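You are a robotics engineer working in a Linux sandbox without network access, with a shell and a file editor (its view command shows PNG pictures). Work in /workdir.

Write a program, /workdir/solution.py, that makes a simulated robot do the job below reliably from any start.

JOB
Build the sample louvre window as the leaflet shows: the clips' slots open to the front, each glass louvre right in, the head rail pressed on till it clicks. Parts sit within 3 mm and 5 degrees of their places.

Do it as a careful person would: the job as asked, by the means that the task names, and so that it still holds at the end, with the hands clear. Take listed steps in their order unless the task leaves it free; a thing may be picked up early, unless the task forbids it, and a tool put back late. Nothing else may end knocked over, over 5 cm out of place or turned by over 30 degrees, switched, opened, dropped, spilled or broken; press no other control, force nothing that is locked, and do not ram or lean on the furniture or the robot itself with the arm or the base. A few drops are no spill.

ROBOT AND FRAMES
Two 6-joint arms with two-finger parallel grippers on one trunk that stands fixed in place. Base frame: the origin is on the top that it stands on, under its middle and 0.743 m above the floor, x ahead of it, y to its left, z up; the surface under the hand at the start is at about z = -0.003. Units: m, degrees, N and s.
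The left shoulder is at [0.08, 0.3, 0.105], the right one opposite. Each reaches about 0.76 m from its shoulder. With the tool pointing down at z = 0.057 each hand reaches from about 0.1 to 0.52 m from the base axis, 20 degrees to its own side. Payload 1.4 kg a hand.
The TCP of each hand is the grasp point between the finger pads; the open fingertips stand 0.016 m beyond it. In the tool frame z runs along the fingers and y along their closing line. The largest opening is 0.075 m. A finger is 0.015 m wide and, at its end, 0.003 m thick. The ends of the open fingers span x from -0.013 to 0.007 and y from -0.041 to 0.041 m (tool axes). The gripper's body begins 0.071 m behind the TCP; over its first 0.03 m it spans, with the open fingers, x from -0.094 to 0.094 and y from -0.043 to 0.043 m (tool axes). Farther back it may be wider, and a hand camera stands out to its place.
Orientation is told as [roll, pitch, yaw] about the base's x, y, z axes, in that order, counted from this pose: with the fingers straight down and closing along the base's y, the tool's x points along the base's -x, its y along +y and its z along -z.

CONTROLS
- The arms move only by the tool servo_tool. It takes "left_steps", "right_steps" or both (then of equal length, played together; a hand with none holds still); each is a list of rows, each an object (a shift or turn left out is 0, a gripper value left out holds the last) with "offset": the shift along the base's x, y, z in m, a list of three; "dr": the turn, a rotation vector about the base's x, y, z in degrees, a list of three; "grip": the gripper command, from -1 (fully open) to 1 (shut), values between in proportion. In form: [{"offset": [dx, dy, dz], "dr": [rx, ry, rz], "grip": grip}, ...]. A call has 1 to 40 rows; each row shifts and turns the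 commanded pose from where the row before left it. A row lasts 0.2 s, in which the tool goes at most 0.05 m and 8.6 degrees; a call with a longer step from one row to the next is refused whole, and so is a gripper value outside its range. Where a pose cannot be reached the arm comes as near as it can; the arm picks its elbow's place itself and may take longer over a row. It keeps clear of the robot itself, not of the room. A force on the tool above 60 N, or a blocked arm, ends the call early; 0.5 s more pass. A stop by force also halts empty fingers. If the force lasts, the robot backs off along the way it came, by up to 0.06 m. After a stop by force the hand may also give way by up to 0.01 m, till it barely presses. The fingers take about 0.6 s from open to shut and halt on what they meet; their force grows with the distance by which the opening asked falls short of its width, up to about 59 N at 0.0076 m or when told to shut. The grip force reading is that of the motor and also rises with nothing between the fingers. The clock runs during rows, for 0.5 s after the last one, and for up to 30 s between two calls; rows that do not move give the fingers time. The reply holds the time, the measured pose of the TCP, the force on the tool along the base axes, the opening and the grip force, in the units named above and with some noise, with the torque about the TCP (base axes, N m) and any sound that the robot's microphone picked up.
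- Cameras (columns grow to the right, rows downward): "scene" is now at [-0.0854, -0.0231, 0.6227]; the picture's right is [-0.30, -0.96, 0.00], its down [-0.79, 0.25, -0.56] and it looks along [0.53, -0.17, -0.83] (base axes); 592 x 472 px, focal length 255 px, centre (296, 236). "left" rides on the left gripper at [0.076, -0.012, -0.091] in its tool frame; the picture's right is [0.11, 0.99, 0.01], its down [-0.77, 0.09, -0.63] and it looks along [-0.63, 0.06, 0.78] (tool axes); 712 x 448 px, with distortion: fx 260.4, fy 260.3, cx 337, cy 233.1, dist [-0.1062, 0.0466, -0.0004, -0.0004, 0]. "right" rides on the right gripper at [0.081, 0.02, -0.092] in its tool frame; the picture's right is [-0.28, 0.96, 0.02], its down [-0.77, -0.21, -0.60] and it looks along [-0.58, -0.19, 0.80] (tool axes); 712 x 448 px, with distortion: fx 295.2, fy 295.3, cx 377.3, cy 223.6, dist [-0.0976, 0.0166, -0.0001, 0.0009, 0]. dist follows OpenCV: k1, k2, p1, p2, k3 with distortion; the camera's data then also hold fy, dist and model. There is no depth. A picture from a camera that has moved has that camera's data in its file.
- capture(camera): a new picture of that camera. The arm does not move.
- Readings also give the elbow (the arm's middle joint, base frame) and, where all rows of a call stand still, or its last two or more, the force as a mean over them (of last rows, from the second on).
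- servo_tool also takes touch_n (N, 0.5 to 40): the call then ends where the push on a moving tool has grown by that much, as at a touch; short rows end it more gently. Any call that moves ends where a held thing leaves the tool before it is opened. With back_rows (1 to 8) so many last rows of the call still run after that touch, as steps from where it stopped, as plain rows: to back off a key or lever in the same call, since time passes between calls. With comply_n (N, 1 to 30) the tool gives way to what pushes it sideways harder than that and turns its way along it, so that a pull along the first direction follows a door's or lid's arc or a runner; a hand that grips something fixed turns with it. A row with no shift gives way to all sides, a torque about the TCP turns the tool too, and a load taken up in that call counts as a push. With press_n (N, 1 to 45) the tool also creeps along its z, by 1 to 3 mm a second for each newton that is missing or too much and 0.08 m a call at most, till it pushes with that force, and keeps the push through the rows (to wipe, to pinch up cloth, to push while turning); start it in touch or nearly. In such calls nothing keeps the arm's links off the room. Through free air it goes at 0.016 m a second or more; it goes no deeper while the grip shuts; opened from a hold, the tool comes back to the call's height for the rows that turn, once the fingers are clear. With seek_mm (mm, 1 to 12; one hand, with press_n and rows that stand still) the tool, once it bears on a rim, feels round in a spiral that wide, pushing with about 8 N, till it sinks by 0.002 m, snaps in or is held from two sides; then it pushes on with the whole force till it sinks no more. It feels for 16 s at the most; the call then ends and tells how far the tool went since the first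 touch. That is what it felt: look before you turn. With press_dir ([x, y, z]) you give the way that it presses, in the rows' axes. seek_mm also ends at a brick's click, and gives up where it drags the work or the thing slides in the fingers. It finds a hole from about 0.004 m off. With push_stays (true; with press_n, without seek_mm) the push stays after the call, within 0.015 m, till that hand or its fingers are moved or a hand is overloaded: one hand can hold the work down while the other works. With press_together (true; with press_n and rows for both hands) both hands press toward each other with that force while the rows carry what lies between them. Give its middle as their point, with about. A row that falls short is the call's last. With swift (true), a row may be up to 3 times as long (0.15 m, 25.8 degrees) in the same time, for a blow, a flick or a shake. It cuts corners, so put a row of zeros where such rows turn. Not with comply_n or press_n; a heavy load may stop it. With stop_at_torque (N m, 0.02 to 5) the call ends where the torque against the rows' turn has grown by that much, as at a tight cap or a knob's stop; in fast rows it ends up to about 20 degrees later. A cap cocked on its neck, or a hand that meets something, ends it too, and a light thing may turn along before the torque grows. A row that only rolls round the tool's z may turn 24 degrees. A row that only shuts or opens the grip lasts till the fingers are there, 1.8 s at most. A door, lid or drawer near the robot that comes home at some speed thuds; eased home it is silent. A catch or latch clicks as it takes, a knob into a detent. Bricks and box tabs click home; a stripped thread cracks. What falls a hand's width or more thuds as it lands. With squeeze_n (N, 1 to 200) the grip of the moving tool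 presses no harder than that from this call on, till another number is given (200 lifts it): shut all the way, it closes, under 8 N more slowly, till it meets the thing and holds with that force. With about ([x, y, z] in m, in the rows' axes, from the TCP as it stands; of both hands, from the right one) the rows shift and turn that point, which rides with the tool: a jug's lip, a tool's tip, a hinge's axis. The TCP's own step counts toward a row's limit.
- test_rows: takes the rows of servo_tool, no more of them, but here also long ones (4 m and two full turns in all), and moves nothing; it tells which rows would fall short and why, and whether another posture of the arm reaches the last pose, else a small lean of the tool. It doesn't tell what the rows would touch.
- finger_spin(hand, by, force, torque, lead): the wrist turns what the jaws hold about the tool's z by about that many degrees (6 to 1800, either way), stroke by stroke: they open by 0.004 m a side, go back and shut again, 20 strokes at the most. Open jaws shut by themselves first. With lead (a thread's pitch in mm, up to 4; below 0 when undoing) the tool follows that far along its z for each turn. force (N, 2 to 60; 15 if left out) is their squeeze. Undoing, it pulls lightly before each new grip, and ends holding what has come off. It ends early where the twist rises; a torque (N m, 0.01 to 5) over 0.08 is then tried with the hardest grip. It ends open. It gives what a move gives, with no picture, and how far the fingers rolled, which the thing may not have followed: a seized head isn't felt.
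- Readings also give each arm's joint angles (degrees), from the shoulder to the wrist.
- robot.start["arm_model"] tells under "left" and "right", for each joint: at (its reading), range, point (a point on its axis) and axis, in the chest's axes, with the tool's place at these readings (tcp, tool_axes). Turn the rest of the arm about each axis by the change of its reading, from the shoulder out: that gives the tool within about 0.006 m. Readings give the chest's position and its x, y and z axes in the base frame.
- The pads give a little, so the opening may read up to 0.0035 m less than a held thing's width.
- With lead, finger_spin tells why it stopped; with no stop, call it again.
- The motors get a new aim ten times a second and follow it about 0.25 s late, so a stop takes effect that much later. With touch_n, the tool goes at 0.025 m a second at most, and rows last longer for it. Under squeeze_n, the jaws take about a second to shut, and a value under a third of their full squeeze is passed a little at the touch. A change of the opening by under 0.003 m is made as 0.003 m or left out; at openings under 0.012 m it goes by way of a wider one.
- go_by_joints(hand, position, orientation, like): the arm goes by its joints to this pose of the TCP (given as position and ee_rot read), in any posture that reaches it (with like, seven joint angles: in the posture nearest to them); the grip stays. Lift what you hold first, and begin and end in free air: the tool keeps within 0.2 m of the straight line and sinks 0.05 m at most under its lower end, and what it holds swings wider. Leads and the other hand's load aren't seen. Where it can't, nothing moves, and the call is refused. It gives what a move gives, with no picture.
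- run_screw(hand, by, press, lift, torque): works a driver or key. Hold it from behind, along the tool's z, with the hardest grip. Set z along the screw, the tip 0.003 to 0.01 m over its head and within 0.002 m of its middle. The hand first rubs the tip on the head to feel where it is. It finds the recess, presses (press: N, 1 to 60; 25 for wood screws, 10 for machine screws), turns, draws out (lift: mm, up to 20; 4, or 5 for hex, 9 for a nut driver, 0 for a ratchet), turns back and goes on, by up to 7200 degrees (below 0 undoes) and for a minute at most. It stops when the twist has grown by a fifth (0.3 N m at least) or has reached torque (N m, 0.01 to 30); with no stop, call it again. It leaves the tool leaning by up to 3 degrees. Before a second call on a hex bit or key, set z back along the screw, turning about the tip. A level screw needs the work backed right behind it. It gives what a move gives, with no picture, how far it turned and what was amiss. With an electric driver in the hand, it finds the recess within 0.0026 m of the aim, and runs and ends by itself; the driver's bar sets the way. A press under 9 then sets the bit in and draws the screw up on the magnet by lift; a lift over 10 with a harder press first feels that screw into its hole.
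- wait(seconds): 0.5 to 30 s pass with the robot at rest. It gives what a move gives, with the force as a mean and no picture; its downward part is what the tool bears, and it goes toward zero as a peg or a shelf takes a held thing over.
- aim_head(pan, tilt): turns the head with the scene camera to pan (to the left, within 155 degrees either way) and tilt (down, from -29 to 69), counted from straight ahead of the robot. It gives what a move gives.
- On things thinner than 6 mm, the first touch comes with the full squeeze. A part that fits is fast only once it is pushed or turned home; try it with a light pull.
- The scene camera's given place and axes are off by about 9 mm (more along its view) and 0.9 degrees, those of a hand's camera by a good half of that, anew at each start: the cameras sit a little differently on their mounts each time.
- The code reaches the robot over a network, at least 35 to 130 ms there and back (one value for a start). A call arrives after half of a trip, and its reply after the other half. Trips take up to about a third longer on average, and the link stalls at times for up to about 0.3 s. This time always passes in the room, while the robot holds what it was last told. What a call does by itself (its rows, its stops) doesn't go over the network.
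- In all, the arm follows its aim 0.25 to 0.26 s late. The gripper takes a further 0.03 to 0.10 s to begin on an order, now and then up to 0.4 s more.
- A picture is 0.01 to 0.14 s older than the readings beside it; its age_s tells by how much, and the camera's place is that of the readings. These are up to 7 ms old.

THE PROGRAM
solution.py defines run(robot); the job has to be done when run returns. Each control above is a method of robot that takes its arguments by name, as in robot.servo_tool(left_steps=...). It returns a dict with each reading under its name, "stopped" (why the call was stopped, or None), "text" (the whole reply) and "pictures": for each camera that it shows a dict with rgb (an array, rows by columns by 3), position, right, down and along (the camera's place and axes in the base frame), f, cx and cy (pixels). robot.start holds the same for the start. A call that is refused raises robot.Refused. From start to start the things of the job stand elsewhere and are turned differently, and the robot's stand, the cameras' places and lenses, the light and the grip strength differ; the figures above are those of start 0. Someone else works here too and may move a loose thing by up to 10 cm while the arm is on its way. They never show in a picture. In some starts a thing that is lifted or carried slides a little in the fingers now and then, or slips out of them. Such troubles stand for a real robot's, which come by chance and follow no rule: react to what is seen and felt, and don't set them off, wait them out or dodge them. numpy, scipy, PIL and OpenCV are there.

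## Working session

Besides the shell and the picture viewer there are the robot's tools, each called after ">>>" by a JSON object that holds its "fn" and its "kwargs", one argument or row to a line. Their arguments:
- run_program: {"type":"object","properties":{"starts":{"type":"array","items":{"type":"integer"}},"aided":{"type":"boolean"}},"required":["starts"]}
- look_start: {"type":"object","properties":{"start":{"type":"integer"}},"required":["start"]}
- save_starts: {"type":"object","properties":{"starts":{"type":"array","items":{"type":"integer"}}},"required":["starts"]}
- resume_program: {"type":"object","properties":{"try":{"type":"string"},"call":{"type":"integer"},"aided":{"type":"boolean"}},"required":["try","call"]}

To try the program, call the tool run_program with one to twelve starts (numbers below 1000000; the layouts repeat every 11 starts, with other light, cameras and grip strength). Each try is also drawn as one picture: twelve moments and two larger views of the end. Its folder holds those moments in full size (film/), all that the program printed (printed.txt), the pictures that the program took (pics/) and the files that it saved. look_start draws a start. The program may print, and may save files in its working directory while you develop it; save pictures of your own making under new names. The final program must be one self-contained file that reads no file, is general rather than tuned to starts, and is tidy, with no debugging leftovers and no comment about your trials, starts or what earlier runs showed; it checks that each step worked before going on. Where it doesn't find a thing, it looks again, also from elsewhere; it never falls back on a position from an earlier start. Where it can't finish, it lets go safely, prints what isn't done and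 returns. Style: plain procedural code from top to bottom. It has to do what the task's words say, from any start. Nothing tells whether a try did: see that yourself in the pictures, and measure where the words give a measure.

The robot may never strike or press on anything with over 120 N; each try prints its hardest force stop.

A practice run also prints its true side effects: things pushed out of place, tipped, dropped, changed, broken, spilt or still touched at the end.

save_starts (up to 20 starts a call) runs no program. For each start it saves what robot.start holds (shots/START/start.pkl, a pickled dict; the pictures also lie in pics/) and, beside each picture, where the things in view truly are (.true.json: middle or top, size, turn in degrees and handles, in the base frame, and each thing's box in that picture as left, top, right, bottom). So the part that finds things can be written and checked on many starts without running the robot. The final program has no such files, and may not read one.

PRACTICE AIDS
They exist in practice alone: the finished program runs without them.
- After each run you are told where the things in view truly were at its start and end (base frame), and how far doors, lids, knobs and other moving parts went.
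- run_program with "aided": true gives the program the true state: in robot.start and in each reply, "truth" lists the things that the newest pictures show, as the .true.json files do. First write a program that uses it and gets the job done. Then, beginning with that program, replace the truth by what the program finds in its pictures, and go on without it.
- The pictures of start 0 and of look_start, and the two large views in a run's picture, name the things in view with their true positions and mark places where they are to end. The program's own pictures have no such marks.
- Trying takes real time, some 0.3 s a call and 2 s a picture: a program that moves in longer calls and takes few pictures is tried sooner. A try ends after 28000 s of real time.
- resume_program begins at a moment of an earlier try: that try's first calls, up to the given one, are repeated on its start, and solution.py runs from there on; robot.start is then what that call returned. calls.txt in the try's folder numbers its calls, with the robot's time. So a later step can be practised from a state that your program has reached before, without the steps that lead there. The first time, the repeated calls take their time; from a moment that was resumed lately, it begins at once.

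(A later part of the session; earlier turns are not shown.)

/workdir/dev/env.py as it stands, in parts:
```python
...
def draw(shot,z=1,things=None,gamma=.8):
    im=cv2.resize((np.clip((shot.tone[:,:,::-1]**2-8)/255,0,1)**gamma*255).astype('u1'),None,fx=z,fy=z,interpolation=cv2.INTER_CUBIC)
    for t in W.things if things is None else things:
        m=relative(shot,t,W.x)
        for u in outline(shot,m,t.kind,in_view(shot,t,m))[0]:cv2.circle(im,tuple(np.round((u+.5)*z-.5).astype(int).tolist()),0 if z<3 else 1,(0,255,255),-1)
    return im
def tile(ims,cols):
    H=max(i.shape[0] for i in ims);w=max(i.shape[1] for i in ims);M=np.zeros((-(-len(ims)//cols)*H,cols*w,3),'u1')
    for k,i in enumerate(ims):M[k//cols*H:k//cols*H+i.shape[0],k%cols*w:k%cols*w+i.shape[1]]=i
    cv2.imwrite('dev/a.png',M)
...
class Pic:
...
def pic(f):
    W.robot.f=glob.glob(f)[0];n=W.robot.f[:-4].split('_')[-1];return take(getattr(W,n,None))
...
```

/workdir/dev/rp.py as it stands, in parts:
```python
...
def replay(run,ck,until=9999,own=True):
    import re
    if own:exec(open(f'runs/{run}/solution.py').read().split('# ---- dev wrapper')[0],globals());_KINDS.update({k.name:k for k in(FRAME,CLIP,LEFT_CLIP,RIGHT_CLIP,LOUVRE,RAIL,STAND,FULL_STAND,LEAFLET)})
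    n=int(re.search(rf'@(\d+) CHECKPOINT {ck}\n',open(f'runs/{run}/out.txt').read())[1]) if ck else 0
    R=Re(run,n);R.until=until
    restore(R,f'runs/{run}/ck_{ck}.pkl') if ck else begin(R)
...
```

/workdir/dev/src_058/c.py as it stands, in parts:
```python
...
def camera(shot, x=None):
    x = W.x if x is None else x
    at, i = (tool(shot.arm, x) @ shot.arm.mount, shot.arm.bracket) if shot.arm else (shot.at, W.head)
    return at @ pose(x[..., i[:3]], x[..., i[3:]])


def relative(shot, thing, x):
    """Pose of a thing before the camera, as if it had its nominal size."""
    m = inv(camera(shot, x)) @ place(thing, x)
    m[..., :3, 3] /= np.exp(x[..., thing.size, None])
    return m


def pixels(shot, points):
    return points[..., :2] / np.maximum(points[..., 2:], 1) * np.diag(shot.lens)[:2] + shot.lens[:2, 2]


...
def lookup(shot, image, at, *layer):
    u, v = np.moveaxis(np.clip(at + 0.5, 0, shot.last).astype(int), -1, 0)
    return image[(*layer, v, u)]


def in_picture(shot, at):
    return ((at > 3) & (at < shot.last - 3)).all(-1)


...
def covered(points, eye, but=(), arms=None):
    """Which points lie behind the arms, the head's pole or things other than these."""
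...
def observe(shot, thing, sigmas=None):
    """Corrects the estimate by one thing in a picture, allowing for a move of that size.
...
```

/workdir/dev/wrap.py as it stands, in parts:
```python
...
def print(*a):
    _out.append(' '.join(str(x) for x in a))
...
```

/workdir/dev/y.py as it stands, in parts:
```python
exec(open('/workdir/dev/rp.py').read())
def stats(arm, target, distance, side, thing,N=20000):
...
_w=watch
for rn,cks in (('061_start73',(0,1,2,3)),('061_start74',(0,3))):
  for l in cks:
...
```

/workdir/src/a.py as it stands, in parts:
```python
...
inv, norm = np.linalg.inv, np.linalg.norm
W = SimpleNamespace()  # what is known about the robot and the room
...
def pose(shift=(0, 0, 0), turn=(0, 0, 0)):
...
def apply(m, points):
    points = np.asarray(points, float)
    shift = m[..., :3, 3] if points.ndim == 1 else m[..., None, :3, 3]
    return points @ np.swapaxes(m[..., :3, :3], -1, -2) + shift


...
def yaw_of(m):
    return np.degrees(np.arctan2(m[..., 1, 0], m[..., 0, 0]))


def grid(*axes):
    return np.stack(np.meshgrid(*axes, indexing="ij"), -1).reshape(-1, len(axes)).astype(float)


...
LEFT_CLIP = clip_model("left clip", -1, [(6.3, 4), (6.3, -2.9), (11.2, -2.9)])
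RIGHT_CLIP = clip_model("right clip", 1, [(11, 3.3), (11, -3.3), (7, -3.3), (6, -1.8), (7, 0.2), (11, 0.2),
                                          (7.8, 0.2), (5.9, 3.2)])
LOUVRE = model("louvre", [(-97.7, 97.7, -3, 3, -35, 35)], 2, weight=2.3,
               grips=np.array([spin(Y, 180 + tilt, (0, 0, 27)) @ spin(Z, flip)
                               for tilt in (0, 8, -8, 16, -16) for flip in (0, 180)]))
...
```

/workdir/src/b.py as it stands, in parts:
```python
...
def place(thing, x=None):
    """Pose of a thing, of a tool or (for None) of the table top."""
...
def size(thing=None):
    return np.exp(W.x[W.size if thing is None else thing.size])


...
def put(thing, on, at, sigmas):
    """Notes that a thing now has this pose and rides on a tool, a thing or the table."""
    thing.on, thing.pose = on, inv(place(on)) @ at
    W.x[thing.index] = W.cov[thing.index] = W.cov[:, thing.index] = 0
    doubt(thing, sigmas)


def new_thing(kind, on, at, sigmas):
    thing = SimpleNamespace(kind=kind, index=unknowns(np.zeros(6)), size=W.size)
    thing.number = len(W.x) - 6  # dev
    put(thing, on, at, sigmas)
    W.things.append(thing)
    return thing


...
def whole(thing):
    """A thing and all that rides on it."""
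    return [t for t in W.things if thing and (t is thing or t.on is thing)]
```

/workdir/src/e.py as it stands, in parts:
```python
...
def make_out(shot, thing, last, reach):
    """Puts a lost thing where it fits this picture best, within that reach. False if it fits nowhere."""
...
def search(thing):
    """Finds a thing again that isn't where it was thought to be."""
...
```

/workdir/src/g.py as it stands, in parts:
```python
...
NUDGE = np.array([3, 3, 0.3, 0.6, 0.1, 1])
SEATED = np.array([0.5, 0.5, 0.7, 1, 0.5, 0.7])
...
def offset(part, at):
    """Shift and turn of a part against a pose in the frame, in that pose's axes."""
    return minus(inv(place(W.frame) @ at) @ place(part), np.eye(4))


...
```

View /workdir/dev/a.png

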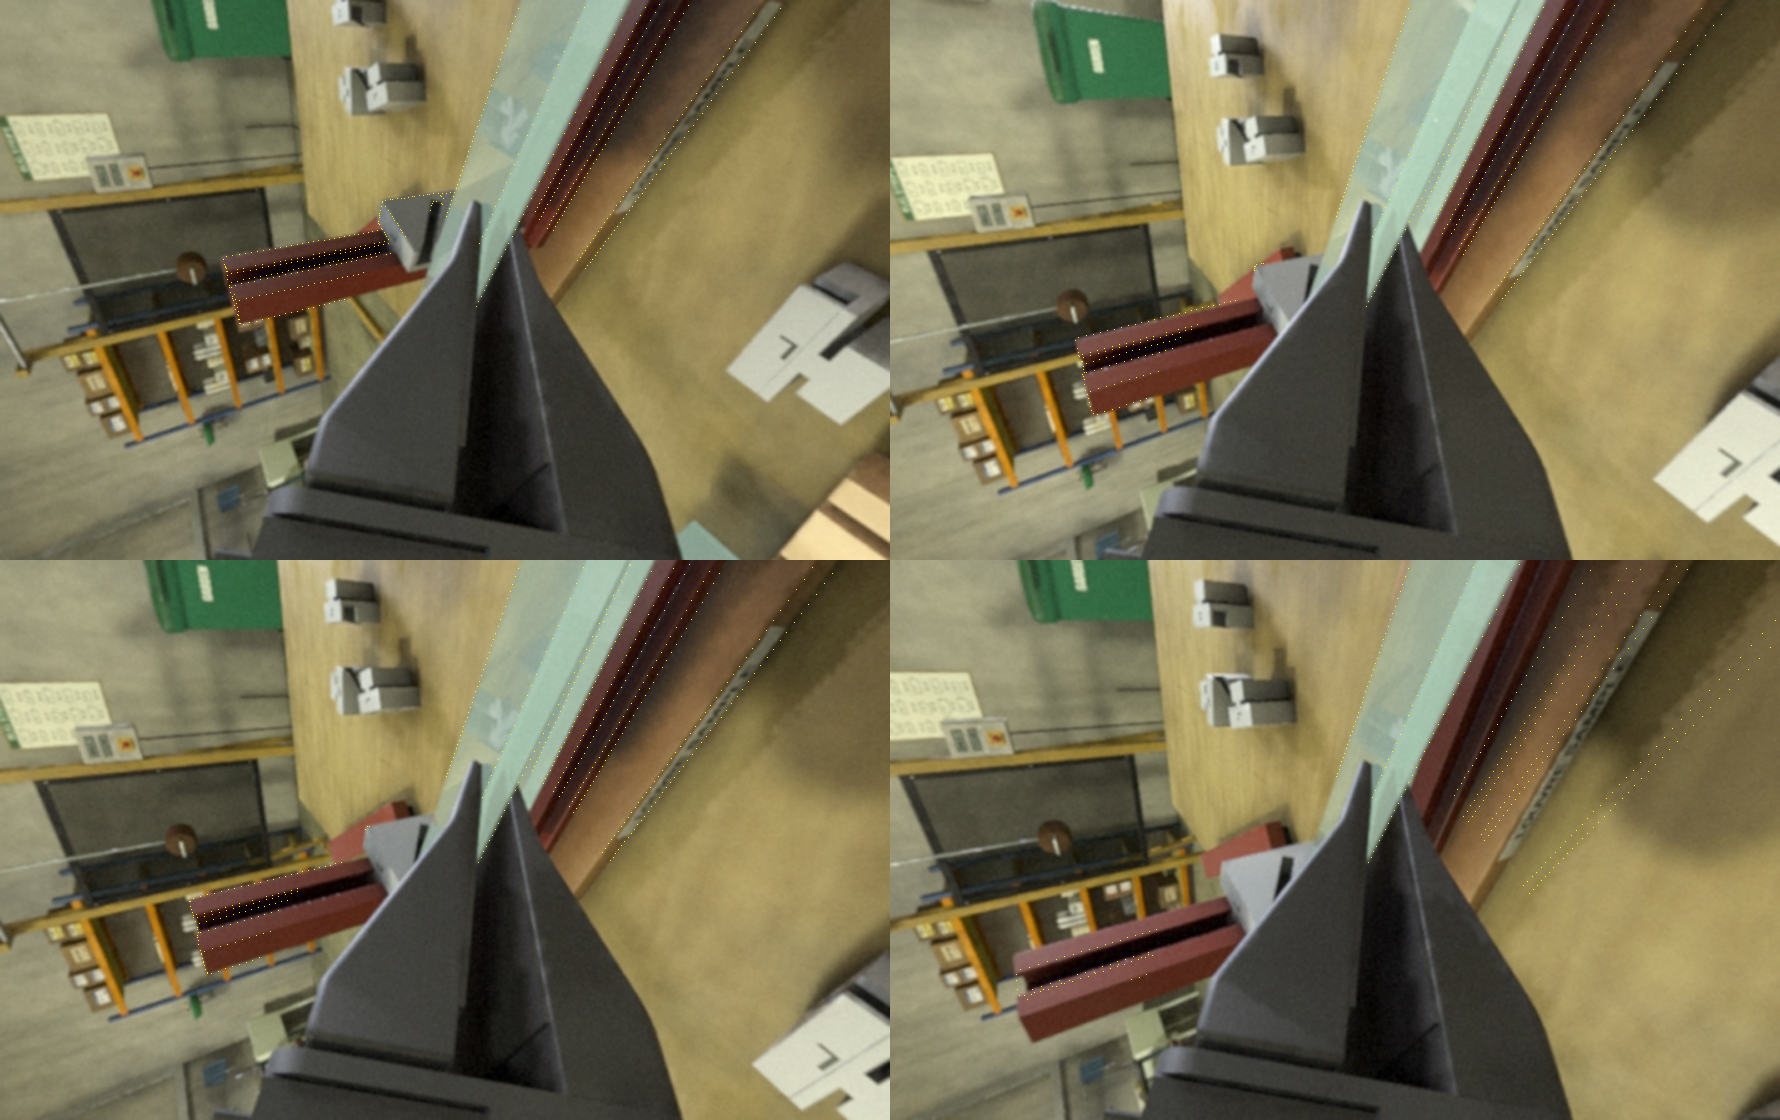

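```bash
cd /workdir && cat > dev/z.py <<'E'
import glob,re
for f in sorted(glob.glob('runs/0[3-6]*/out.txt')):
    t=open(f).read()
    if 'CHECKPOINT survey' not in t: continue
    o=[]
    for l in range(4):
        m=re.search(r'CHECKPOINT R%d\n(.*?)CHECKPOINT G%d'%(l,l),t,re.S)
        if not m:continue
        L=m[1].split('\n');i=max(k for k,x in enumerate(L) if 'proud louvre' in x);n=int(re.search(r'@(\d+)',L[i])[1])
        g=lambda n:' '.join('%s%s%s'%(a[0],a[1][0],a[2][2:]) for a in re.findall(r'#%d (\w) ([a-z ]+)\d+ m([\d.]+)'%n,m[1]))
        s=[int(x) for x in re.findall(r'@(\d+) seated',m[1])]
        o.append('%-20s>%-10s%2d'%(g(n-1)+' '+g(n),g(s[-1]) if s else '',s[-1]-n if s else 0))
    print(f[5:16],' | '.join(o))
E
python dev/z.py | tail -42;  cat > dev/x.py <<'E'
exec(open('/workdir/dev/rp.py').read())
replay('061_start73','G1',own=False)
W.robot=Pic()
def P(n):return pic('runs/060_start73/pics/%s_*.png'%n)
def trace(shot,t,f,su):print('    ',t.kind.name,round(f.match,2),f.count,round(su))
L=[t for t in whole(W.frame) if t.kind is LOUVRE];L.sort(key=lambda t:t.pose[2,3]);L=L[1]
P(372);P(373)
s=P(376);print(make_out(s,W.frame,place(W.frame),300),place(W.frame)[:3,3],yaw_of(place(W.frame)))
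ims=[]
for n in (378,380,382,384,387,367,370):
    s=P(n);print(n,observe(s,W.frame,NUDGE),observe(s,L,3*SEATED),offset(L,L.pose),place(W.frame)[:3,3],yaw_of(place(W.frame)))
    ims.append(draw(s,.8,[W.frame,L]))
    put(L, W.frame, place(W.frame) @ L.pose, SEATED)
tile(ims[:6],3)
E
python dev/x.py
```

```text
036_start44 lf53 ll76 rf64 rl83 >rf67 rl79  4 | lf36 ll81 rf65 rl72 >rf67 rl61  4 | lf62 ll68 rf74 rl77 >rf73 rl78  4 | lf45 ll70 rf68 rl65 >rf63 rl57  4
036_start46 lf67 ll77 rf70 rl86 >rf71 rl87  4 | lf59 ll74 rf58 rl92 >rf57 rl93  4 | lf70 ll78 rf76 rl90 >rf67 rl82  4
036_start54 
036_start58 
037_start46 lf65 ll78 rf70 rl75 >rf68 rl77  4 | lf60 ll82 rf66 rl81 >rf64 rl86  4
037_start49 lf55 ll90 rf67 rl91 >rf65 rl91  4 | lf57 ll84 rf60 rl80 >rf59 rl68  4 | lf67 ll90 rf61 rl73 >rf62 rl58  4 | lf71 ll85 rf62 rl76 >rf61 rl75  4
037_start54 lf65 ll93 rf59 rl71 >rf59 rl74  4 | lf74 ll93 rf53 rl81 >rf54 rl91  4 | lf69 ll91 rf52 rl89 >rf53 rl82  4 | lf66 ll93 rf65 rl86 >rf61 rl81  4
037_start58 lf61 ll93 rf57 rl86 >rf57 rl87  4 | lf59 ll92 rf59 rl73 >rf55 rl72  4 | lf70 ll92 rf66 rl78 >rf62 rl73  4 | lf64 ll86 rf48 rl60 >rf48 rl51  4
040_start46 lf65 ll79 rf71 rl71 >rf72 rl68  4 | lf64 ll86 rf67 rl91 >rf59 rl93  4 | lf67 ll83 rf76 rl90 >rf77 rl92  4 | lf64 ll87 rf69 rl74 >rf58 rl64  4
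040_start50 lf67 ll89 rf78 rl87 >rf76 rl86  4 | lf67 ll82 rf75 rl81 >rf72 rl75  4
040_start51 lf56 ll91 rf74 rl92 >rf68 rl92  4 | lf50 ll92 rf65 rl72 >rf66 rl63  4 | lf61 ll86 rf58 rl90 >rf58 rl87  4 | lf58 ll89 rf71 rl71 >rf64 rl69  4
040_start52 lf52 ll83 rf58 rl84 >rf54 rl84  4 | lf48 ll84 rf82 rl79 >rf76 rl70  4 | lf52 ll75 rf78 rl86 >rf77 rl91  4 | lf52 ll82 rf76 rl90 >rf75 rl87  4
041_start50 lf64 ll93 rf79 rl91 >rf80 rl92  4
041_start55 lf59 ll93 rf69 rl94 >rf65 rl98  4 | lf55 ll81 rf74 rl86 >rf73 rl83  4 | lf66 ll88 rf76 rl88 >rf71 rl81  4 | lf56 ll80 rf64 rl83 >rf68 rl74  4
041_start56 lf51 ll61 rf66 rl93 >rf63 rl93  4 | lf47 ll63 rf75 rl85 >rf73 rl71  4 | lf45 ll65 rf81 rl92 >rf76 rl91  4 | lf51 ll59 rf60 rl72 >rf71 rl69  4
041_start57 lf67 ll84 rf70 rl87 >rf73 rl78  4 | lf67 ll85 rf74 rl85 >rf72 rl74  4 | lf63 ll79 rf77 rl67 >rf73 rl54  4 | lf73 ll82 rf79 rl70 >rf79 rl72  4
041_start59 lf61 ll90 rf66 rl93 >rf60 rl94  4 | lf60 ll85 rf64 rl84 >rf58 rl77  4 | lf61 ll93 rf61 rl64 >rf62 rl73  4
041_start60 lf52 ll81 rf58 rl93 >rf56 rl95  4 | lf53 ll71 rf46 rl87 >rf47 rl83  4 | lf59 ll68 rf63 rl91 >rf60 rl91  4
059_start61 lf62 ll90 rf62 rl92 >rf58 rl95  4 | lf66 ll85 rf59 rl82 >rf67 rl89  4 | lf64 ll89 rf75 rl88 >rf71 rl94  4 | lf70 ll84 rf71 rl35 >rf70 rl42  4
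059_start62 lf61 ll95 rf65 rl82 >rf64 rl86  4 | lf61 ll93 rf70 rl67 >rf67 rl77  4 | lf64 ll91 rf71 rl82 >rf72 rl87  4 | lf72 ll97 rf62 rl87 >rf63 rl76  4
059_start63 lf52 ll77 rf65 rl77 >rf65 rl80  4 | lf59 ll83 rf68 rl88 >rf66 rl82  4 | lf57 ll83 rf70 rl75 >rf67 rl68  4 | lf51 ll86 rf49      >rf50 rl70  7
059_start64 lf65 ll90 rf77 rl97 >rf74 rl95  4 | lf68 ll85 rf75 rl80 >rf73 rl72  4 | lf71 ll81 rf76 rl79 >rf71 rl83  4 | lf60 ll84 rf78 rl78 >rf76 rl83  4
059_start65 lf58 ll91 rf67 rl96 >rf62 rl92  4 | lf58 ll82 rf60 rl88 >rf66 rl89  4 | lf64 ll79 rf76 rl87 >rf74 rl87  4 | lf61 ll83 rf63 rl72 >rf71 rl63  4
059_start66 lf68 ll94 rf70 rl94 >rf66 rl95  4 | lf61 ll57 rf58 rl92 >rf56 rl92  4 | lf74 ll64 rf74 rl79 >rf68 rl67  4 | lf70 ll91 rf67 rl78 >rf58 rl66  4
061_start73 lf42 ll89 rf54 rl82 >rf58 rl83  4 | lf56 ll75 rf59 rl61 >rf56 rl70  4 | lf54 ll58 rf54      >rf54 rl54  7 | lf45 ll69 rf38      >rf52 rl88  7
061_start74 lf52 ll85 rf76 rl96 >rf74 rl94  4 | lf55 ll69 rf82 rl76 >rf75 rl66  4 | lf55 ll82 rf69 rl94 >rf74 rl93  4 | lf44 ll82 rf72 rl93 >rf73 rl92  4
  @0 cands []
False [ 332.37 -152.82    2.74] -147.36974822666176
     frame 0.41 591 8
     louvre 0.57 232 32
378 False True [-0.66 -3.52 -1.02 -0.24  1.44  1.41] [ 324.66 -135.79    2.73] -140.8404745599094
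     frame 0.38 160 35
380 False None [-0. -0.  0. -0.  0. -0.] [ 324.66 -135.79    2.73] -140.8404745599094
     frame 0.21 447 13
     louvre 0.22 265 5
382 False False [-0. -0.  0. -0.  0.  0.] [ 324.66 -135.79    2.73] -140.8404745599094
     frame 0.15 397 1
     louvre 0.1 267 5
384 False False [-0.  0.  0.  0. -0.  0.] [ 324.66 -135.79    2.73] -140.8404745599094
     frame 0.11 536 12
     louvre 0.1 168 17
387 False False [ 0.  0.  0.  0. -0. -0.] [ 324.66 -135.79    2.73] -140.8404745599094
     frame 0.25 545 49
     louvre 0.2 279 3
367 False False [-0.  0.  0.  0. -0. -0.] [ 324.66 -135.79    2.73] -140.8404745599094
     frame 0.18 612 11
     louvre 0.04 215 2
370 False False [ 0.  0. -0.  0. -0. -0.] [ 324.66 -135.79    2.73] -140.8404745599094
```

View /workdir/dev/a.png

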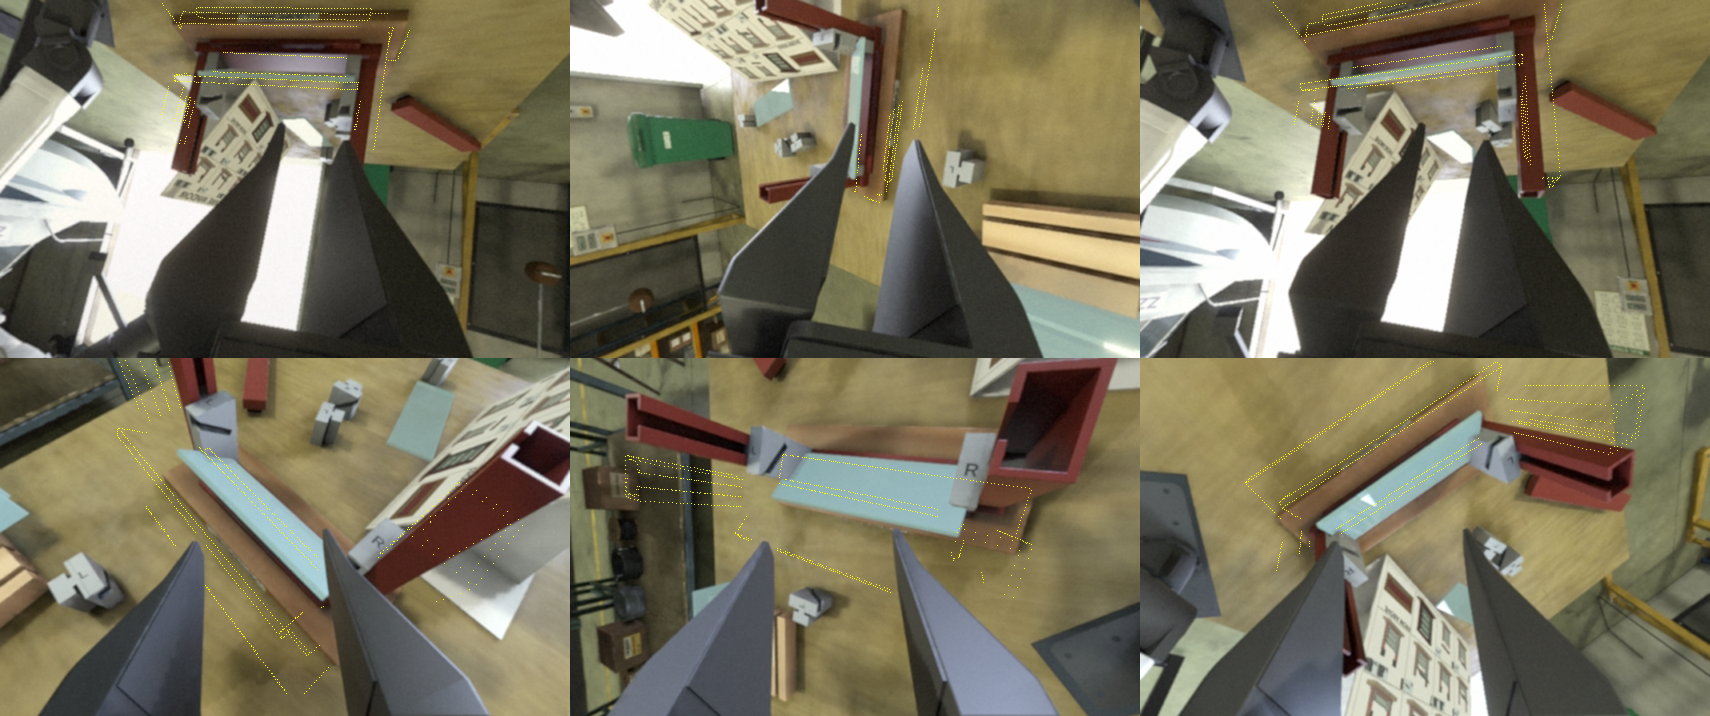

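```bash
cd /workdir && cat > dev/x.py <<'E'
exec(open('/workdir/dev/rp.py').read())
replay('061_start73','G1',own=False)
W.robot=Pic()
def P(n):return pic('runs/060_start73/pics/%s_*.png'%n)
def trace(shot,t,f,su):print('    ',t.kind.name,round(f.match,2),f.count,round(su))
L=[t for t in whole(W.frame) if t.kind is LOUVRE];L.sort(key=lambda t:t.pose[2,3]);L=L[1]
P(372);P(373);last=place(W.frame);W.left.width=26;W.right.width=62
for n in (376,378,380,382):s=P(n);print(make_out(s,W.frame,last,300),place(W.frame)[:3,3],yaw_of(place(W.frame)))
P(372)
ims=[]
for n in (384,387,367,370):
  for k in range(3):
    s=P(n);print(n,observe(s,W.frame,NUDGE),observe(s,L,3*SEATED),offset(L,L.pose),place(W.frame)[:3,3],yaw_of(place(W.frame)))
    if not k:ims.append(draw(s,1.2,[W.frame,L]))
    put(L, W.frame, place(W.frame) @ L.pose, SEATED)
tile(ims[:6],2)
E
python dev/x.py
```

```text
  @0 cands []
False [ 332.37 -152.82    2.74] -147.36974822666176
  @0 cands [0.7]
     frame 0.56 632 2
True [ 351.36 -174.43    3.46] -139.14727891332862
  @0 cands []
False [ 332.37 -152.82    2.74] -147.36974822666176
  @0 cands [0.77]
     frame 0.61 629 3
True [ 351.52 -173.45    3.44] -138.81212920037228
     frame 0.65 560 1
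     louvre 0.24 214 1477
384 True False [-0.23  0.11 -0.5  -0.07 -0.16  0.12] [ 350.47 -173.4     3.5 ] -138.88594044312893
     frame 0.64 554 0
     louvre 0.35 221 130
384 True False [0. 0. 0. 0. 0. 0.] [ 350.43 -173.41    3.52] -138.88954317516075
     frame 0.64 553 0
     louvre 0.22 225 386
384 True False [ 0.  0. -0.  0.  0.  0.] [ 350.42 -173.42    3.52] -138.89139099398417
     frame 0.5 490 2
     louvre 0.53 255 20
387 True True [-0.48 -2.44 -0.53 -3.67 -0.18 -0.23] [ 350.39 -173.55    3.48] -138.92573991792636
     frame 0.45 559 0
     louvre 0.49 251 2
387 True True [-0.35  0.09 -0.64  0.1  -0.21 -0.12] [ 350.39 -173.53    3.47] -138.93345464723524
     frame 0.46 561 0
     louvre 0.53 247 20
387 True True [-0.44 -2.47 -0.46 -3.71 -0.16 -0.17] [ 350.36 -173.49    3.47] -138.9355813704462
     frame 0.55 763 4
     louvre 0.42 230 173
367 True False [0. 0. 0. 0. 0. 0.] [ 350.25 -172.99    3.58] -138.86951953714447
     frame 0.59 717 1
     louvre 0.27 237 9
367 True False [-0. -0. -0. -0. -0. -0.] [ 350.2  -172.91    3.6 ] -138.8679618163937
     frame 0.59 716 0
     louvre 0.22 237 7
367 True False [-0. -0. -0. -0. -0. -0.] [ 350.17 -172.86    3.6 ] -138.86838788474378
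     frame 0.53 508 1
     louvre 0.6 267 219
370 True True [ 1.22  1.62  1.95 14.71 -0.46  0.64] [ 350.16 -172.97    3.62] -138.88961975813646
     frame 0.53 523 0
     louvre 0.48 270 88
370 True True [ 1.06 -1.35  1.5   8.8  -0.14  0.1 ] [ 350.16 -172.99    3.62] -138.88610540996555
     frame 0.53 519 0
     louvre 0.54 276 221
370 True True [ 1.18  1.56  1.94 14.77 -0.4   0.57] [ 350.16 -173.      3.63] -138.8833593180601
```

View /workdir/dev/a.png

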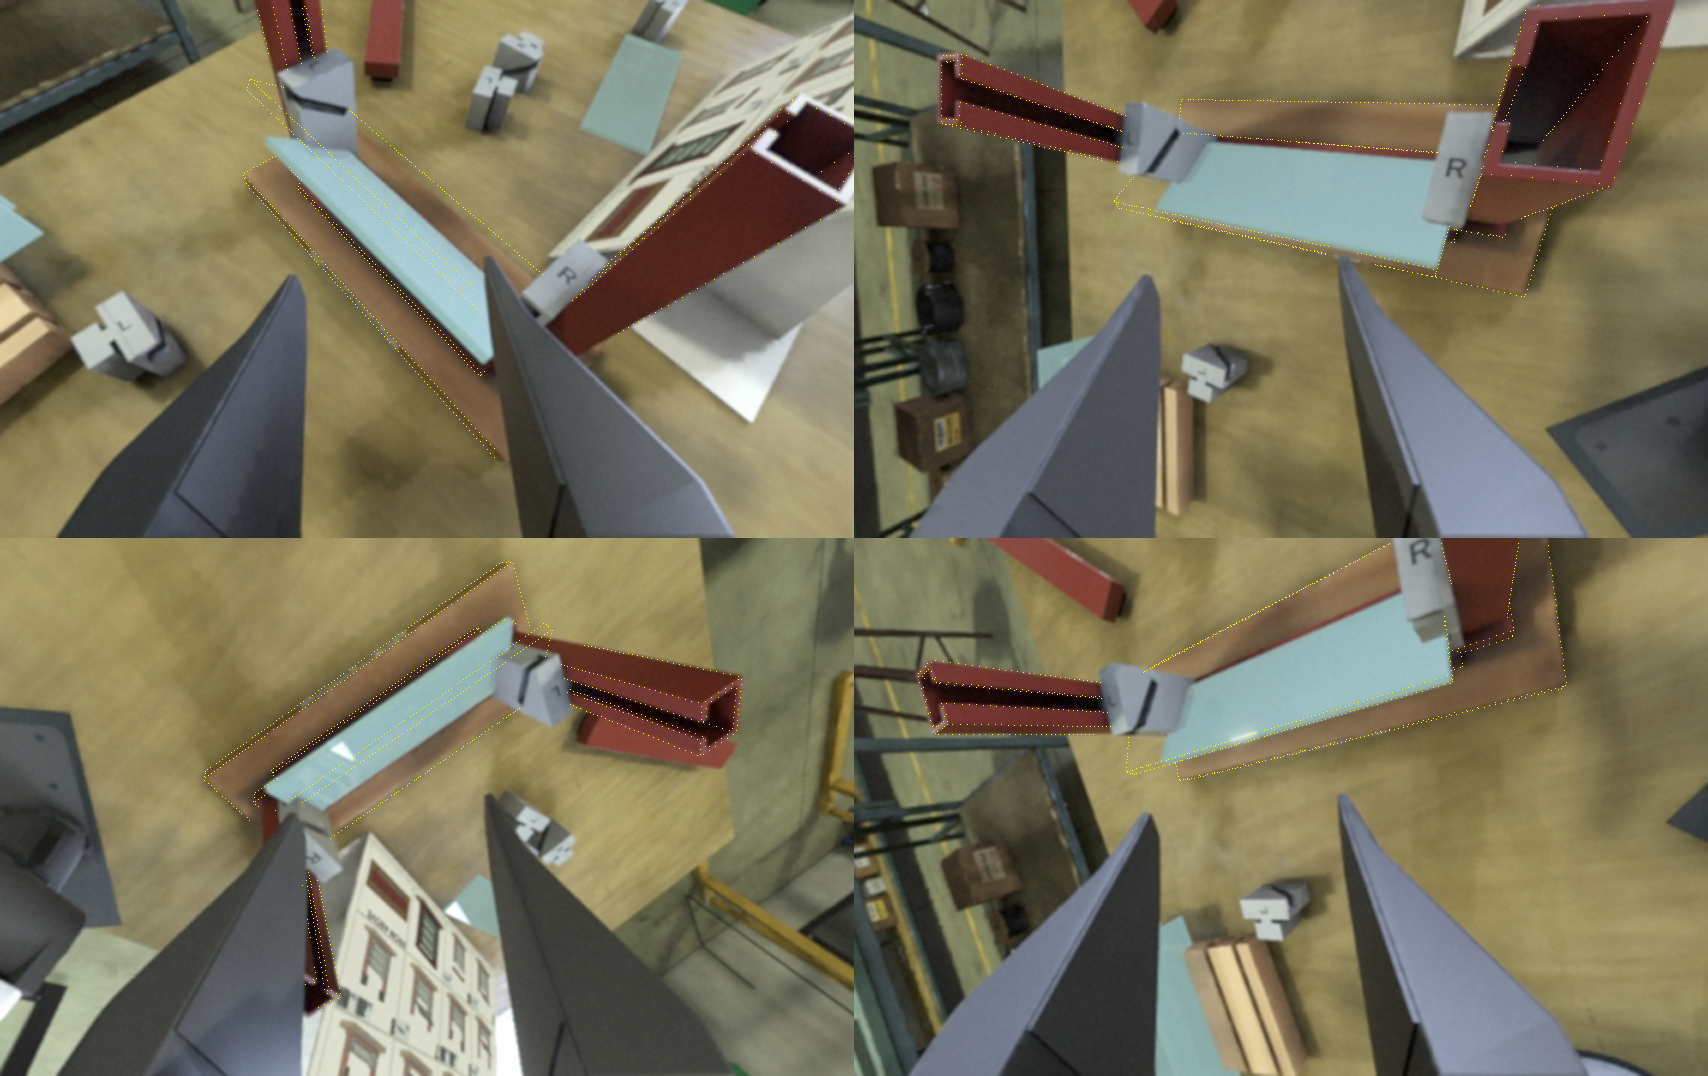

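```bash
cd /workdir && nproc && cat > dev/x.py <<'E'
exec(open('/workdir/dev/rp.py').read())
import re,os
rn=sys.argv[1];t=open(f'runs/{rn}/out.txt').read()
def colour(shot,thing):
    k=thing.kind;m,lens=relative(shot,thing,W.x),camera(shot)
    pts=grid((-93,-80,-40,0,40,80,93),0,(-31,-15,0,15,31)) if k is LOUVRE else grid((3,8,14),(-19,0,19),(-17,0,17))
    at=pixels(shot,apply(m,pts))
    seen=in_picture(shot,at)&~covered(apply(place(thing),pts*size()),lens[:3,3],[thing])
    return lookup(shot,shot.colours['cyan' if k is LOUVRE else 'grey'][0],at)[seen].mean(),lookup(shot,shot.colours['grey'][1],at)[seen].mean(),seen.sum()
for ck in [a+str(l) for l in range(4) for a in 'LRG']:
    if not os.path.exists(f'runs/{rn}/ck_{ck}.pkl'):continue
    replay(rn,ck,own=False)
    n=int(re.findall(r'@(\d+) seated',t.split('CHECKPOINT '+ck)[0])[-1]);f=W.robot.P[n];W.robot=Pic()
    kind={'L':LEFT_CLIP,'R':RIGHT_CLIP,'G':LOUVRE}[ck[0]]
    part=max([x for x in whole(W.frame) if x.kind is kind],key=lambda x:x.pose[2,3])
    s=pic(f);observe(s,W.frame,NUDGE);M=[]
    def trace(shot,t,f,su):M.append((f.match,su))
    for neg in (0,1):
        if neg:
            if ck[1]=='3':continue
            part=new_thing(kind,W.frame,place(W.frame)@pose(Z*40*size())@part.pose,SEATED)
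        ok=observe(s,part,3*SEATED);miss=offset(part,part.pose)
        ok=bool(ok and abs(miss[2]) < 3 and norm(miss[:2]) < 6 and norm(miss[3:]) < 5)
        print(rn,ck,neg,int(ok),'%.2f %.0f'%M[-1],'%.2f %.2f %d'%colour(s,part))
E
ls -d runs/{037,040,041,059,061}_* | sed 's/runs.//' | OMP_NUM_THREADS=1 xargs -P 4 -n 1 python dev/x.py > dev/conf.txt 2>dev/err.txt; tail -3 dev/err.txt; wc -l dev/conf.txt; python - <<'E'
import numpy as np
R=[l.split() for l in open('/workdir/dev/conf.txt') if 'start' in l]
for k in ('G','LR'):
  for neg in '01':
    a=np.array([[float(x) for x in r[3:]] for r in R if r[1][0] in k and r[2]==neg])
    print(k,neg,len(a),'ok',a[:,0].sum(),'match',np.percentile(a[:,1],[0,5,25,50,75,95,100]).round(2),'col',np.nanpercentile(a[:,3],[0,5,25,50,75,95,100]).round(2),'table',np.nanpercentile(a[:,4],[0,5,25,50,75,95,100]).round(2))
    if neg=='1':print(a[a[:,0]>0])
E
```

```text
2
429 dev/conf.txt
G 0 79 ok 79.0 match [0.38 0.59 0.72 0.82 0.91 0.95 0.98] col [0.2  0.64 0.86 0.94 0.99 1.   1.  ] table [0.   0.   0.   0.   0.   0.02 0.02]
G 1 62 ok 8.0 match [0.21 0.25 0.3  0.35 0.44 0.56 0.74] col [0.11 0.19 0.44 0.58 0.63 0.71 0.82] table [0.   0.06 0.12 0.21 0.25 0.35 0.38]
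[[1.0e+00 4.5e-01 1.0e+00 5.6e-01 1.2e-01 3.2e+01]
 [1.0e+00 5.8e-01 6.9e+01 6.4e-01 0.0e+00 3.2e+01]
 [1.0e+00 4.3e-01 7.0e+00 6.2e-01 1.3e-01 3.1e+01]
 [1.0e+00 3.9e-01 1.0e+01 5.8e-01 1.5e-01 3.3e+01]
 [1.0e+00 4.0e-01 1.0e+01 5.0e-01 2.9e-01 2.8e+01]
 [1.0e+00 4.7e-01 3.0e+00 6.1e-01 5.0e-02 3.5e+01]
 [1.0e+00 4.4e-01 2.0e+00 6.7e-01 1.2e-01 3.4e+01]
 [1.0e+00 4.8e-01 6.0e+00 6.4e-01 1.4e-01 3.2e+01]]
LR 0 162 ok 161.0 match [0.51 0.61 0.73 0.79 0.84 0.89 0.93] col [0.62 0.76 0.91 0.98 1.   1.   1.  ] table [0.   0.   0.   0.03 0.17 0.48 0.76]
LR 1 126 ok 108.0 match [0.22 0.37 0.47 0.54 0.6  0.67 0.71] col [0.37 0.5  0.65 0.73 0.84 0.96 1.  ] table [0.   0.02 0.24 0.38 0.53 0.66 0.78]
[[1.0e+00 4.7e-01 3.0e+00 6.7e-01 4.8e-01 2.7e+01]
 [1.0e+00 6.4e-01 2.2e+01 6.2e-01 6.6e-01 2.7e+01]
 [1.0e+00 5.1e-01 5.0e+00 7.1e-01 5.8e-01 2.7e+01]
 [1.0e+00 5.2e-01 9.0e+00 7.0e-01 5.0e-01 2.7e+01]
 [1.0e+00 6.2e-01 3.0e+00 8.0e-01 3.9e-01 2.7e+01]
 [1.0e+00 4.3e-01 2.0e+00 7.2e-01 3.8e-01 2.7e+01]
 [1.0e+00 6.1e-01 1.0e+00 4.7e-01 6.3e-01 2.7e+01]
 [1.0e+00 4.1e-01 2.0e+00 9.6e-01 3.0e-02 2.7e+01]
 [1.0e+00 6.3e-01 2.0e+00 7.3e-01 4.8e-01 2.7e+01]
 [1.0e+00 6.7e-01 1.0e+00 8.7e-01 2.0e-02 2.7e+01]
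 [1.0e+00 6.7e-01 2.0e+00 6.9e-01 3.7e-01 2.4e+01]
 [1.0e+00 5.9e-01 4.0e+00 6.0e-01 5.3e-01 2.7e+01]
 [1.0e+00 5.3e-01 4.0e+00 4.5e-01 6.2e-01 2.7e+01]
 [1.0e+00 6.1e-01 2.0e+00 7.7e-01 2.6e-01 2.7e+01]
 [1.0e+00 5.0e-01 1.0e+00 5.8e-01 5.3e-01 2.7e+01]
 [1.0e+00 5.0e-01 2.0e+00 9.9e-01 2.0e-02 2.7e+01]
 [1.0e+00 4.7e-01 2.0e+00 6.7e-01 6.6e-01 2.7e+01]
 [1.0e+00 4.0e-01 4.0e+00 6.1e-01 3.5e-01 2.7e+01]
 [1.0e+00 5.1e-01 2.0e+00 7.7e-01 3.6e-01 2.7e+01]
 [1.0e+00 5.8e-01 2.0e+00 8.5e-01 1.2e-01 2.7e+01]
 [1.0e+00 5.8e-01 2.0e+00 7.2e-01 5.5e-01 2.7e+01]
 [1.0e+00 5.1e-01 2.0e+00 6.8e-01 5.9e-01 2.7e+01]
 [1.0e+00 5.1e-01 3.0e+00 6.0e-01 5.3e-01 2.7e+01]
 [1.0e+00 5.3e-01 1.0e+00 6.0e-01 7.5e-01 2.5e+01]
 [1.0e+00 4.8e-01 1.0e+00 7.5e-01 4.4e-01 2.7e+01]
 [1.0e+00 4.0e-01 1.0e+00 6.5e-01 5.8e-01 2.7e+01]
 [1.0e+00 5.1e-01 5.0e+00 6.1e-01 3.5e-01 2.7e+01]
 [1.0e+00 5.2e-01 1.0e+00 7.1e-01 5.0e-01 2.7e+01]
 [1.0e+00 5.4e-01 4.0e+00 7.6e-01 3.4e-01 2.7e+01]
 [1.0e+00 5.4e-01 6.0e+00 7.2e-01 5.5e-01 2.7e+01]
 [1.0e+00 5.2e-01 7.9e+01 8.5e-01 2.8e-01 2.0e+01]
 [1.0e+00 4.3e-01 2.0e+00 7.8e-01 2.4e-01 2.7e+01]
 [1.0e+00 4.4e-01 5.0e+00 7.9e-01 4.0e-01 2.4e+01]
 [1.0e+00 5.4e-01 2.0e+00 7.4e-01 5.2e-01 2.7e+01]
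 [1.0e+00 5.0e-01 3.0e+00 5.6e-01 5.5e-01 2.7e+01]
 [1.0e+00 6.1e-01 0.0e+00 9.1e-01 1.8e-01 2.7e+01]
 [1.0e+00 6.3e-01 4.0e+00 8.0e-01 1.4e-01 2.7e+01]
 [1.0e+00 5.4e-01 2.0e+00 8.1e-01 3.9e-01 2.7e+01]
 [1.0e+00 4.8e-01 2.0e+00 8.9e-01 7.0e-02 2.7e+01]
 [1.0e+00 4.7e-01 2.0e+00 5.3e-01 6.1e-01 2.7e+01]
 [1.0e+00 5.3e-01 1.0e+00 6.6e-01 4.3e-01 2.7e+01]
 [1.0e+00 4.9e-01 3.0e+00 8.1e-01 3.8e-01 2.7e+01]
 [1.0e+00 4.6e-01 3.0e+00 5.5e-01 6.0e-01 2.7e+01]
 [1.0e+00 4.9e-01 5.0e+00 3.7e-01 2.9e-01 2.7e+01]
 [1.0e+00 4.7e-01 4.0e+00 7.3e-01 4.9e-01 2.7e+01]
 [1.0e+00 6.9e-01 1.0e+00 7.5e-01 2.7e-01 2.7e+01]
 [1.0e+00 5.2e-01 8.0e+00 8.1e-01 2.9e-01 2.7e+01]
 [1.0e+00 6.4e-01 3.0e+00 8.1e-01 1.3e-01 2.7e+01]
 [1.0e+00 5.5e-01 1.4e+01 8.4e-01 3.2e-01 2.7e+01]
 [1.0e+00 6.1e-01 1.0e+00 9.4e-01 4.0e-02 2.7e+01]
 [1.0e+00 3.8e-01 7.0e+00 9.7e-01 1.0e-02 2.7e+01]
 [1.0e+00 5.4e-01 7.0e+00 6.5e-01 5.0e-01 2.7e+01]
 [1.0e+00 4.4e-01 6.0e+00 6.9e-01 4.4e-01 2.7e+01]
 [1.0e+00 4.7e-01 2.0e+00 4.2e-01 6.1e-01 2.7e+01]
 [1.0e+00 4.2e-01 2.0e+00 6.6e-01 4.4e-01 2.4e+01]
 [1.0e+00 6.3e-01 3.0e+00 5.0e-01 5.1e-01 2.7e+01]
 [1.0e+00 5.4e-01 3.0e+00 7.1e-01 4.9e-01 2.7e+01]
 [1.0e+00 5.1e-01 1.0e+00 9.6e-01 3.0e-02 2.7e+01]
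 [1.0e+00 5.9e-01 4.0e+00 8.0e-01 3.7e-01 2.7e+01]
 [1.0e+00 5.1e-01 3.0e+00 8.7e-01 2.4e-01 2.7e+01]
 [1.0e+00 4.7e-01 1.0e+00 8.4e-01 2.8e-01 2.7e+01]
 [1.0e+00 5.8e-01 1.0e+00 8.8e-01 2.4e-01 2.7e+01]
 [1.0e+00 6.0e-01 5.0e+00 8.8e-01 1.8e-01 2.7e+01]
 [1.0e+00 4.6e-01 1.0e+00 7.0e-01 5.5e-01 2.7e+01]
 [1.0e+00 5.6e-01 2.0e+00 7.3e-01 3.3e-01 2.7e+01]
 [1.0e+00 5.2e-01 4.0e+00 7.7e-01 4.1e-01 2.7e+01]
 [1.0e+00 4.9e-01 5.0e+00 7.2e-01 3.4e-01 2.7e+01]
 [1.0e+00 6.0e-01 2.0e+00 9.9e-01 3.0e-02 2.7e+01]
 [1.0e+00 5.7e-01 4.0e+00 7.9e-01 2.2e-01 2.7e+01]
 [1.0e+00 6.2e-01 1.0e+00 5.8e-01 5.4e-01 2.7e+01]
 [1.0e+00 7.0e-01 1.3e+01 7.6e-01 4.3e-01 2.7e+01]
 [1.0e+00 6.2e-01 1.0e+00 9.6e-01 7.0e-02 2.7e+01]
 [1.0e+00 5.6e-01 1.0e+00 8.1e-01 1.4e-01 2.7e+01]
 [1.0e+00 5.1e-01 5.0e+00 7.8e-01 4.3e-01 2.7e+01]
 [1.0e+00 6.1e-01 5.0e+00 7.9e-01 2.5e-01 2.4e+01]
 [1.0e+00 5.7e-01 3.7e+01 7.2e-01 4.4e-01 2.0e+01]
 [1.0e+00 6.6e-01 3.0e+00 7.0e-01 3.4e-01 2.7e+01]
 [1.0e+00 5.8e-01 5.0e+00 8.7e-01 1.9e-01 2.7e+01]
 [1.0e+00 5.9e-01 3.0e+00 7.2e-01 2.6e-01 2.7e+01]
 [1.0e+00 6.1e-01 3.0e+00 7.5e-01 4.8e-01 2.7e+01]
 [1.0e+00 4.5e-01 1.0e+00 9.2e-01 1.5e-01 2.7e+01]
 [1.0e+00 6.1e-01 3.0e+00 7.4e-01 5.1e-01 2.7e+01]
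 [1.0e+00 6.0e-01 6.0e+00 6.1e-01 6.1e-01 2.7e+01]
 [1.0e+00 5.8e-01 3.0e+00 7.3e-01 5.4e-01 2.7e+01]
 [1.0e+00 5.7e-01 3.0e+00 6.4e-01 4.7e-01 2.7e+01]
 [1.0e+00 6.8e-01 3.0e+00 9.6e-01 9.0e-02 2.7e+01]
 [1.0e+00 5.8e-01 1.0e+00 5.4e-01 3.2e-01 2.7e+01]
 [1.0e+00 5.4e-01 1.0e+00 6.3e-01 6.7e-01 2.7e+01]
 [1.0e+00 6.2e-01 1.9e+01 9.1e-01 1.7e-01 2.7e+01]
 [1.0e+00 5.8e-01 3.0e+00 6.6e-01 6.2e-01 2.7e+01]
 [1.0e+00 6.2e-01 2.0e+00 9.3e-01 1.2e-01 2.7e+01]
 [1.0e+00 4.5e-01 1.0e+00 5.5e-01 5.7e-01 2.7e+01]
 [1.0e+00 5.1e-01 2.0e+00 1.0e+00 1.0e-02 2.7e+01]
 [1.0e+00 7.1e-01 9.0e+00 7.1e-01 2.9e-01 1.7e+01]
 [1.0e+00 4.3e-01 4.0e+00 6.8e-01 3.4e-01 2.7e+01]
 [1.0e+00 5.3e-01 7.0e+00 9.4e-01 8.0e-02 2.7e+01]
 [1.0e+00 5.6e-01 2.0e+00 1.0e+00 0.0e+00 2.7e+01]
 [1.0e+00 5.0e-01 3.0e+00 9.6e-01 4.0e-02 2.7e+01]
 [1.0e+00 5.7e-01 4.0e+00 9.8e-01 0.0e+00 2.2e+01]
 [1.0e+00 4.3e-01 1.0e+00 4.9e-01 7.8e-01 2.7e+01]
 [1.0e+00 5.0e-01 2.0e+00 5.3e-01 6.6e-01 2.7e+01]
 [1.0e+00 6.7e-01 2.0e+00 3.9e-01 2.6e-01 2.2e+01]
 [1.0e+00 4.7e-01 0.0e+00 7.6e-01 4.9e-01 2.7e+01]
 [1.0e+00 5.7e-01 3.0e+00 5.0e-01 4.4e-01 2.7e+01]
 [1.0e+00 6.0e-01 1.0e+00 9.4e-01 6.0e-02 2.7e+01]
 [1.0e+00 5.6e-01 4.2e+01 7.6e-01 2.2e-01 2.2e+01]
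 [1.0e+00 6.0e-01 3.0e+00 8.5e-01 2.9e-01 2.7e+01]
 [1.0e+00 4.2e-01 2.0e+00 6.0e-01 2.7e-01 2.7e+01]]
```

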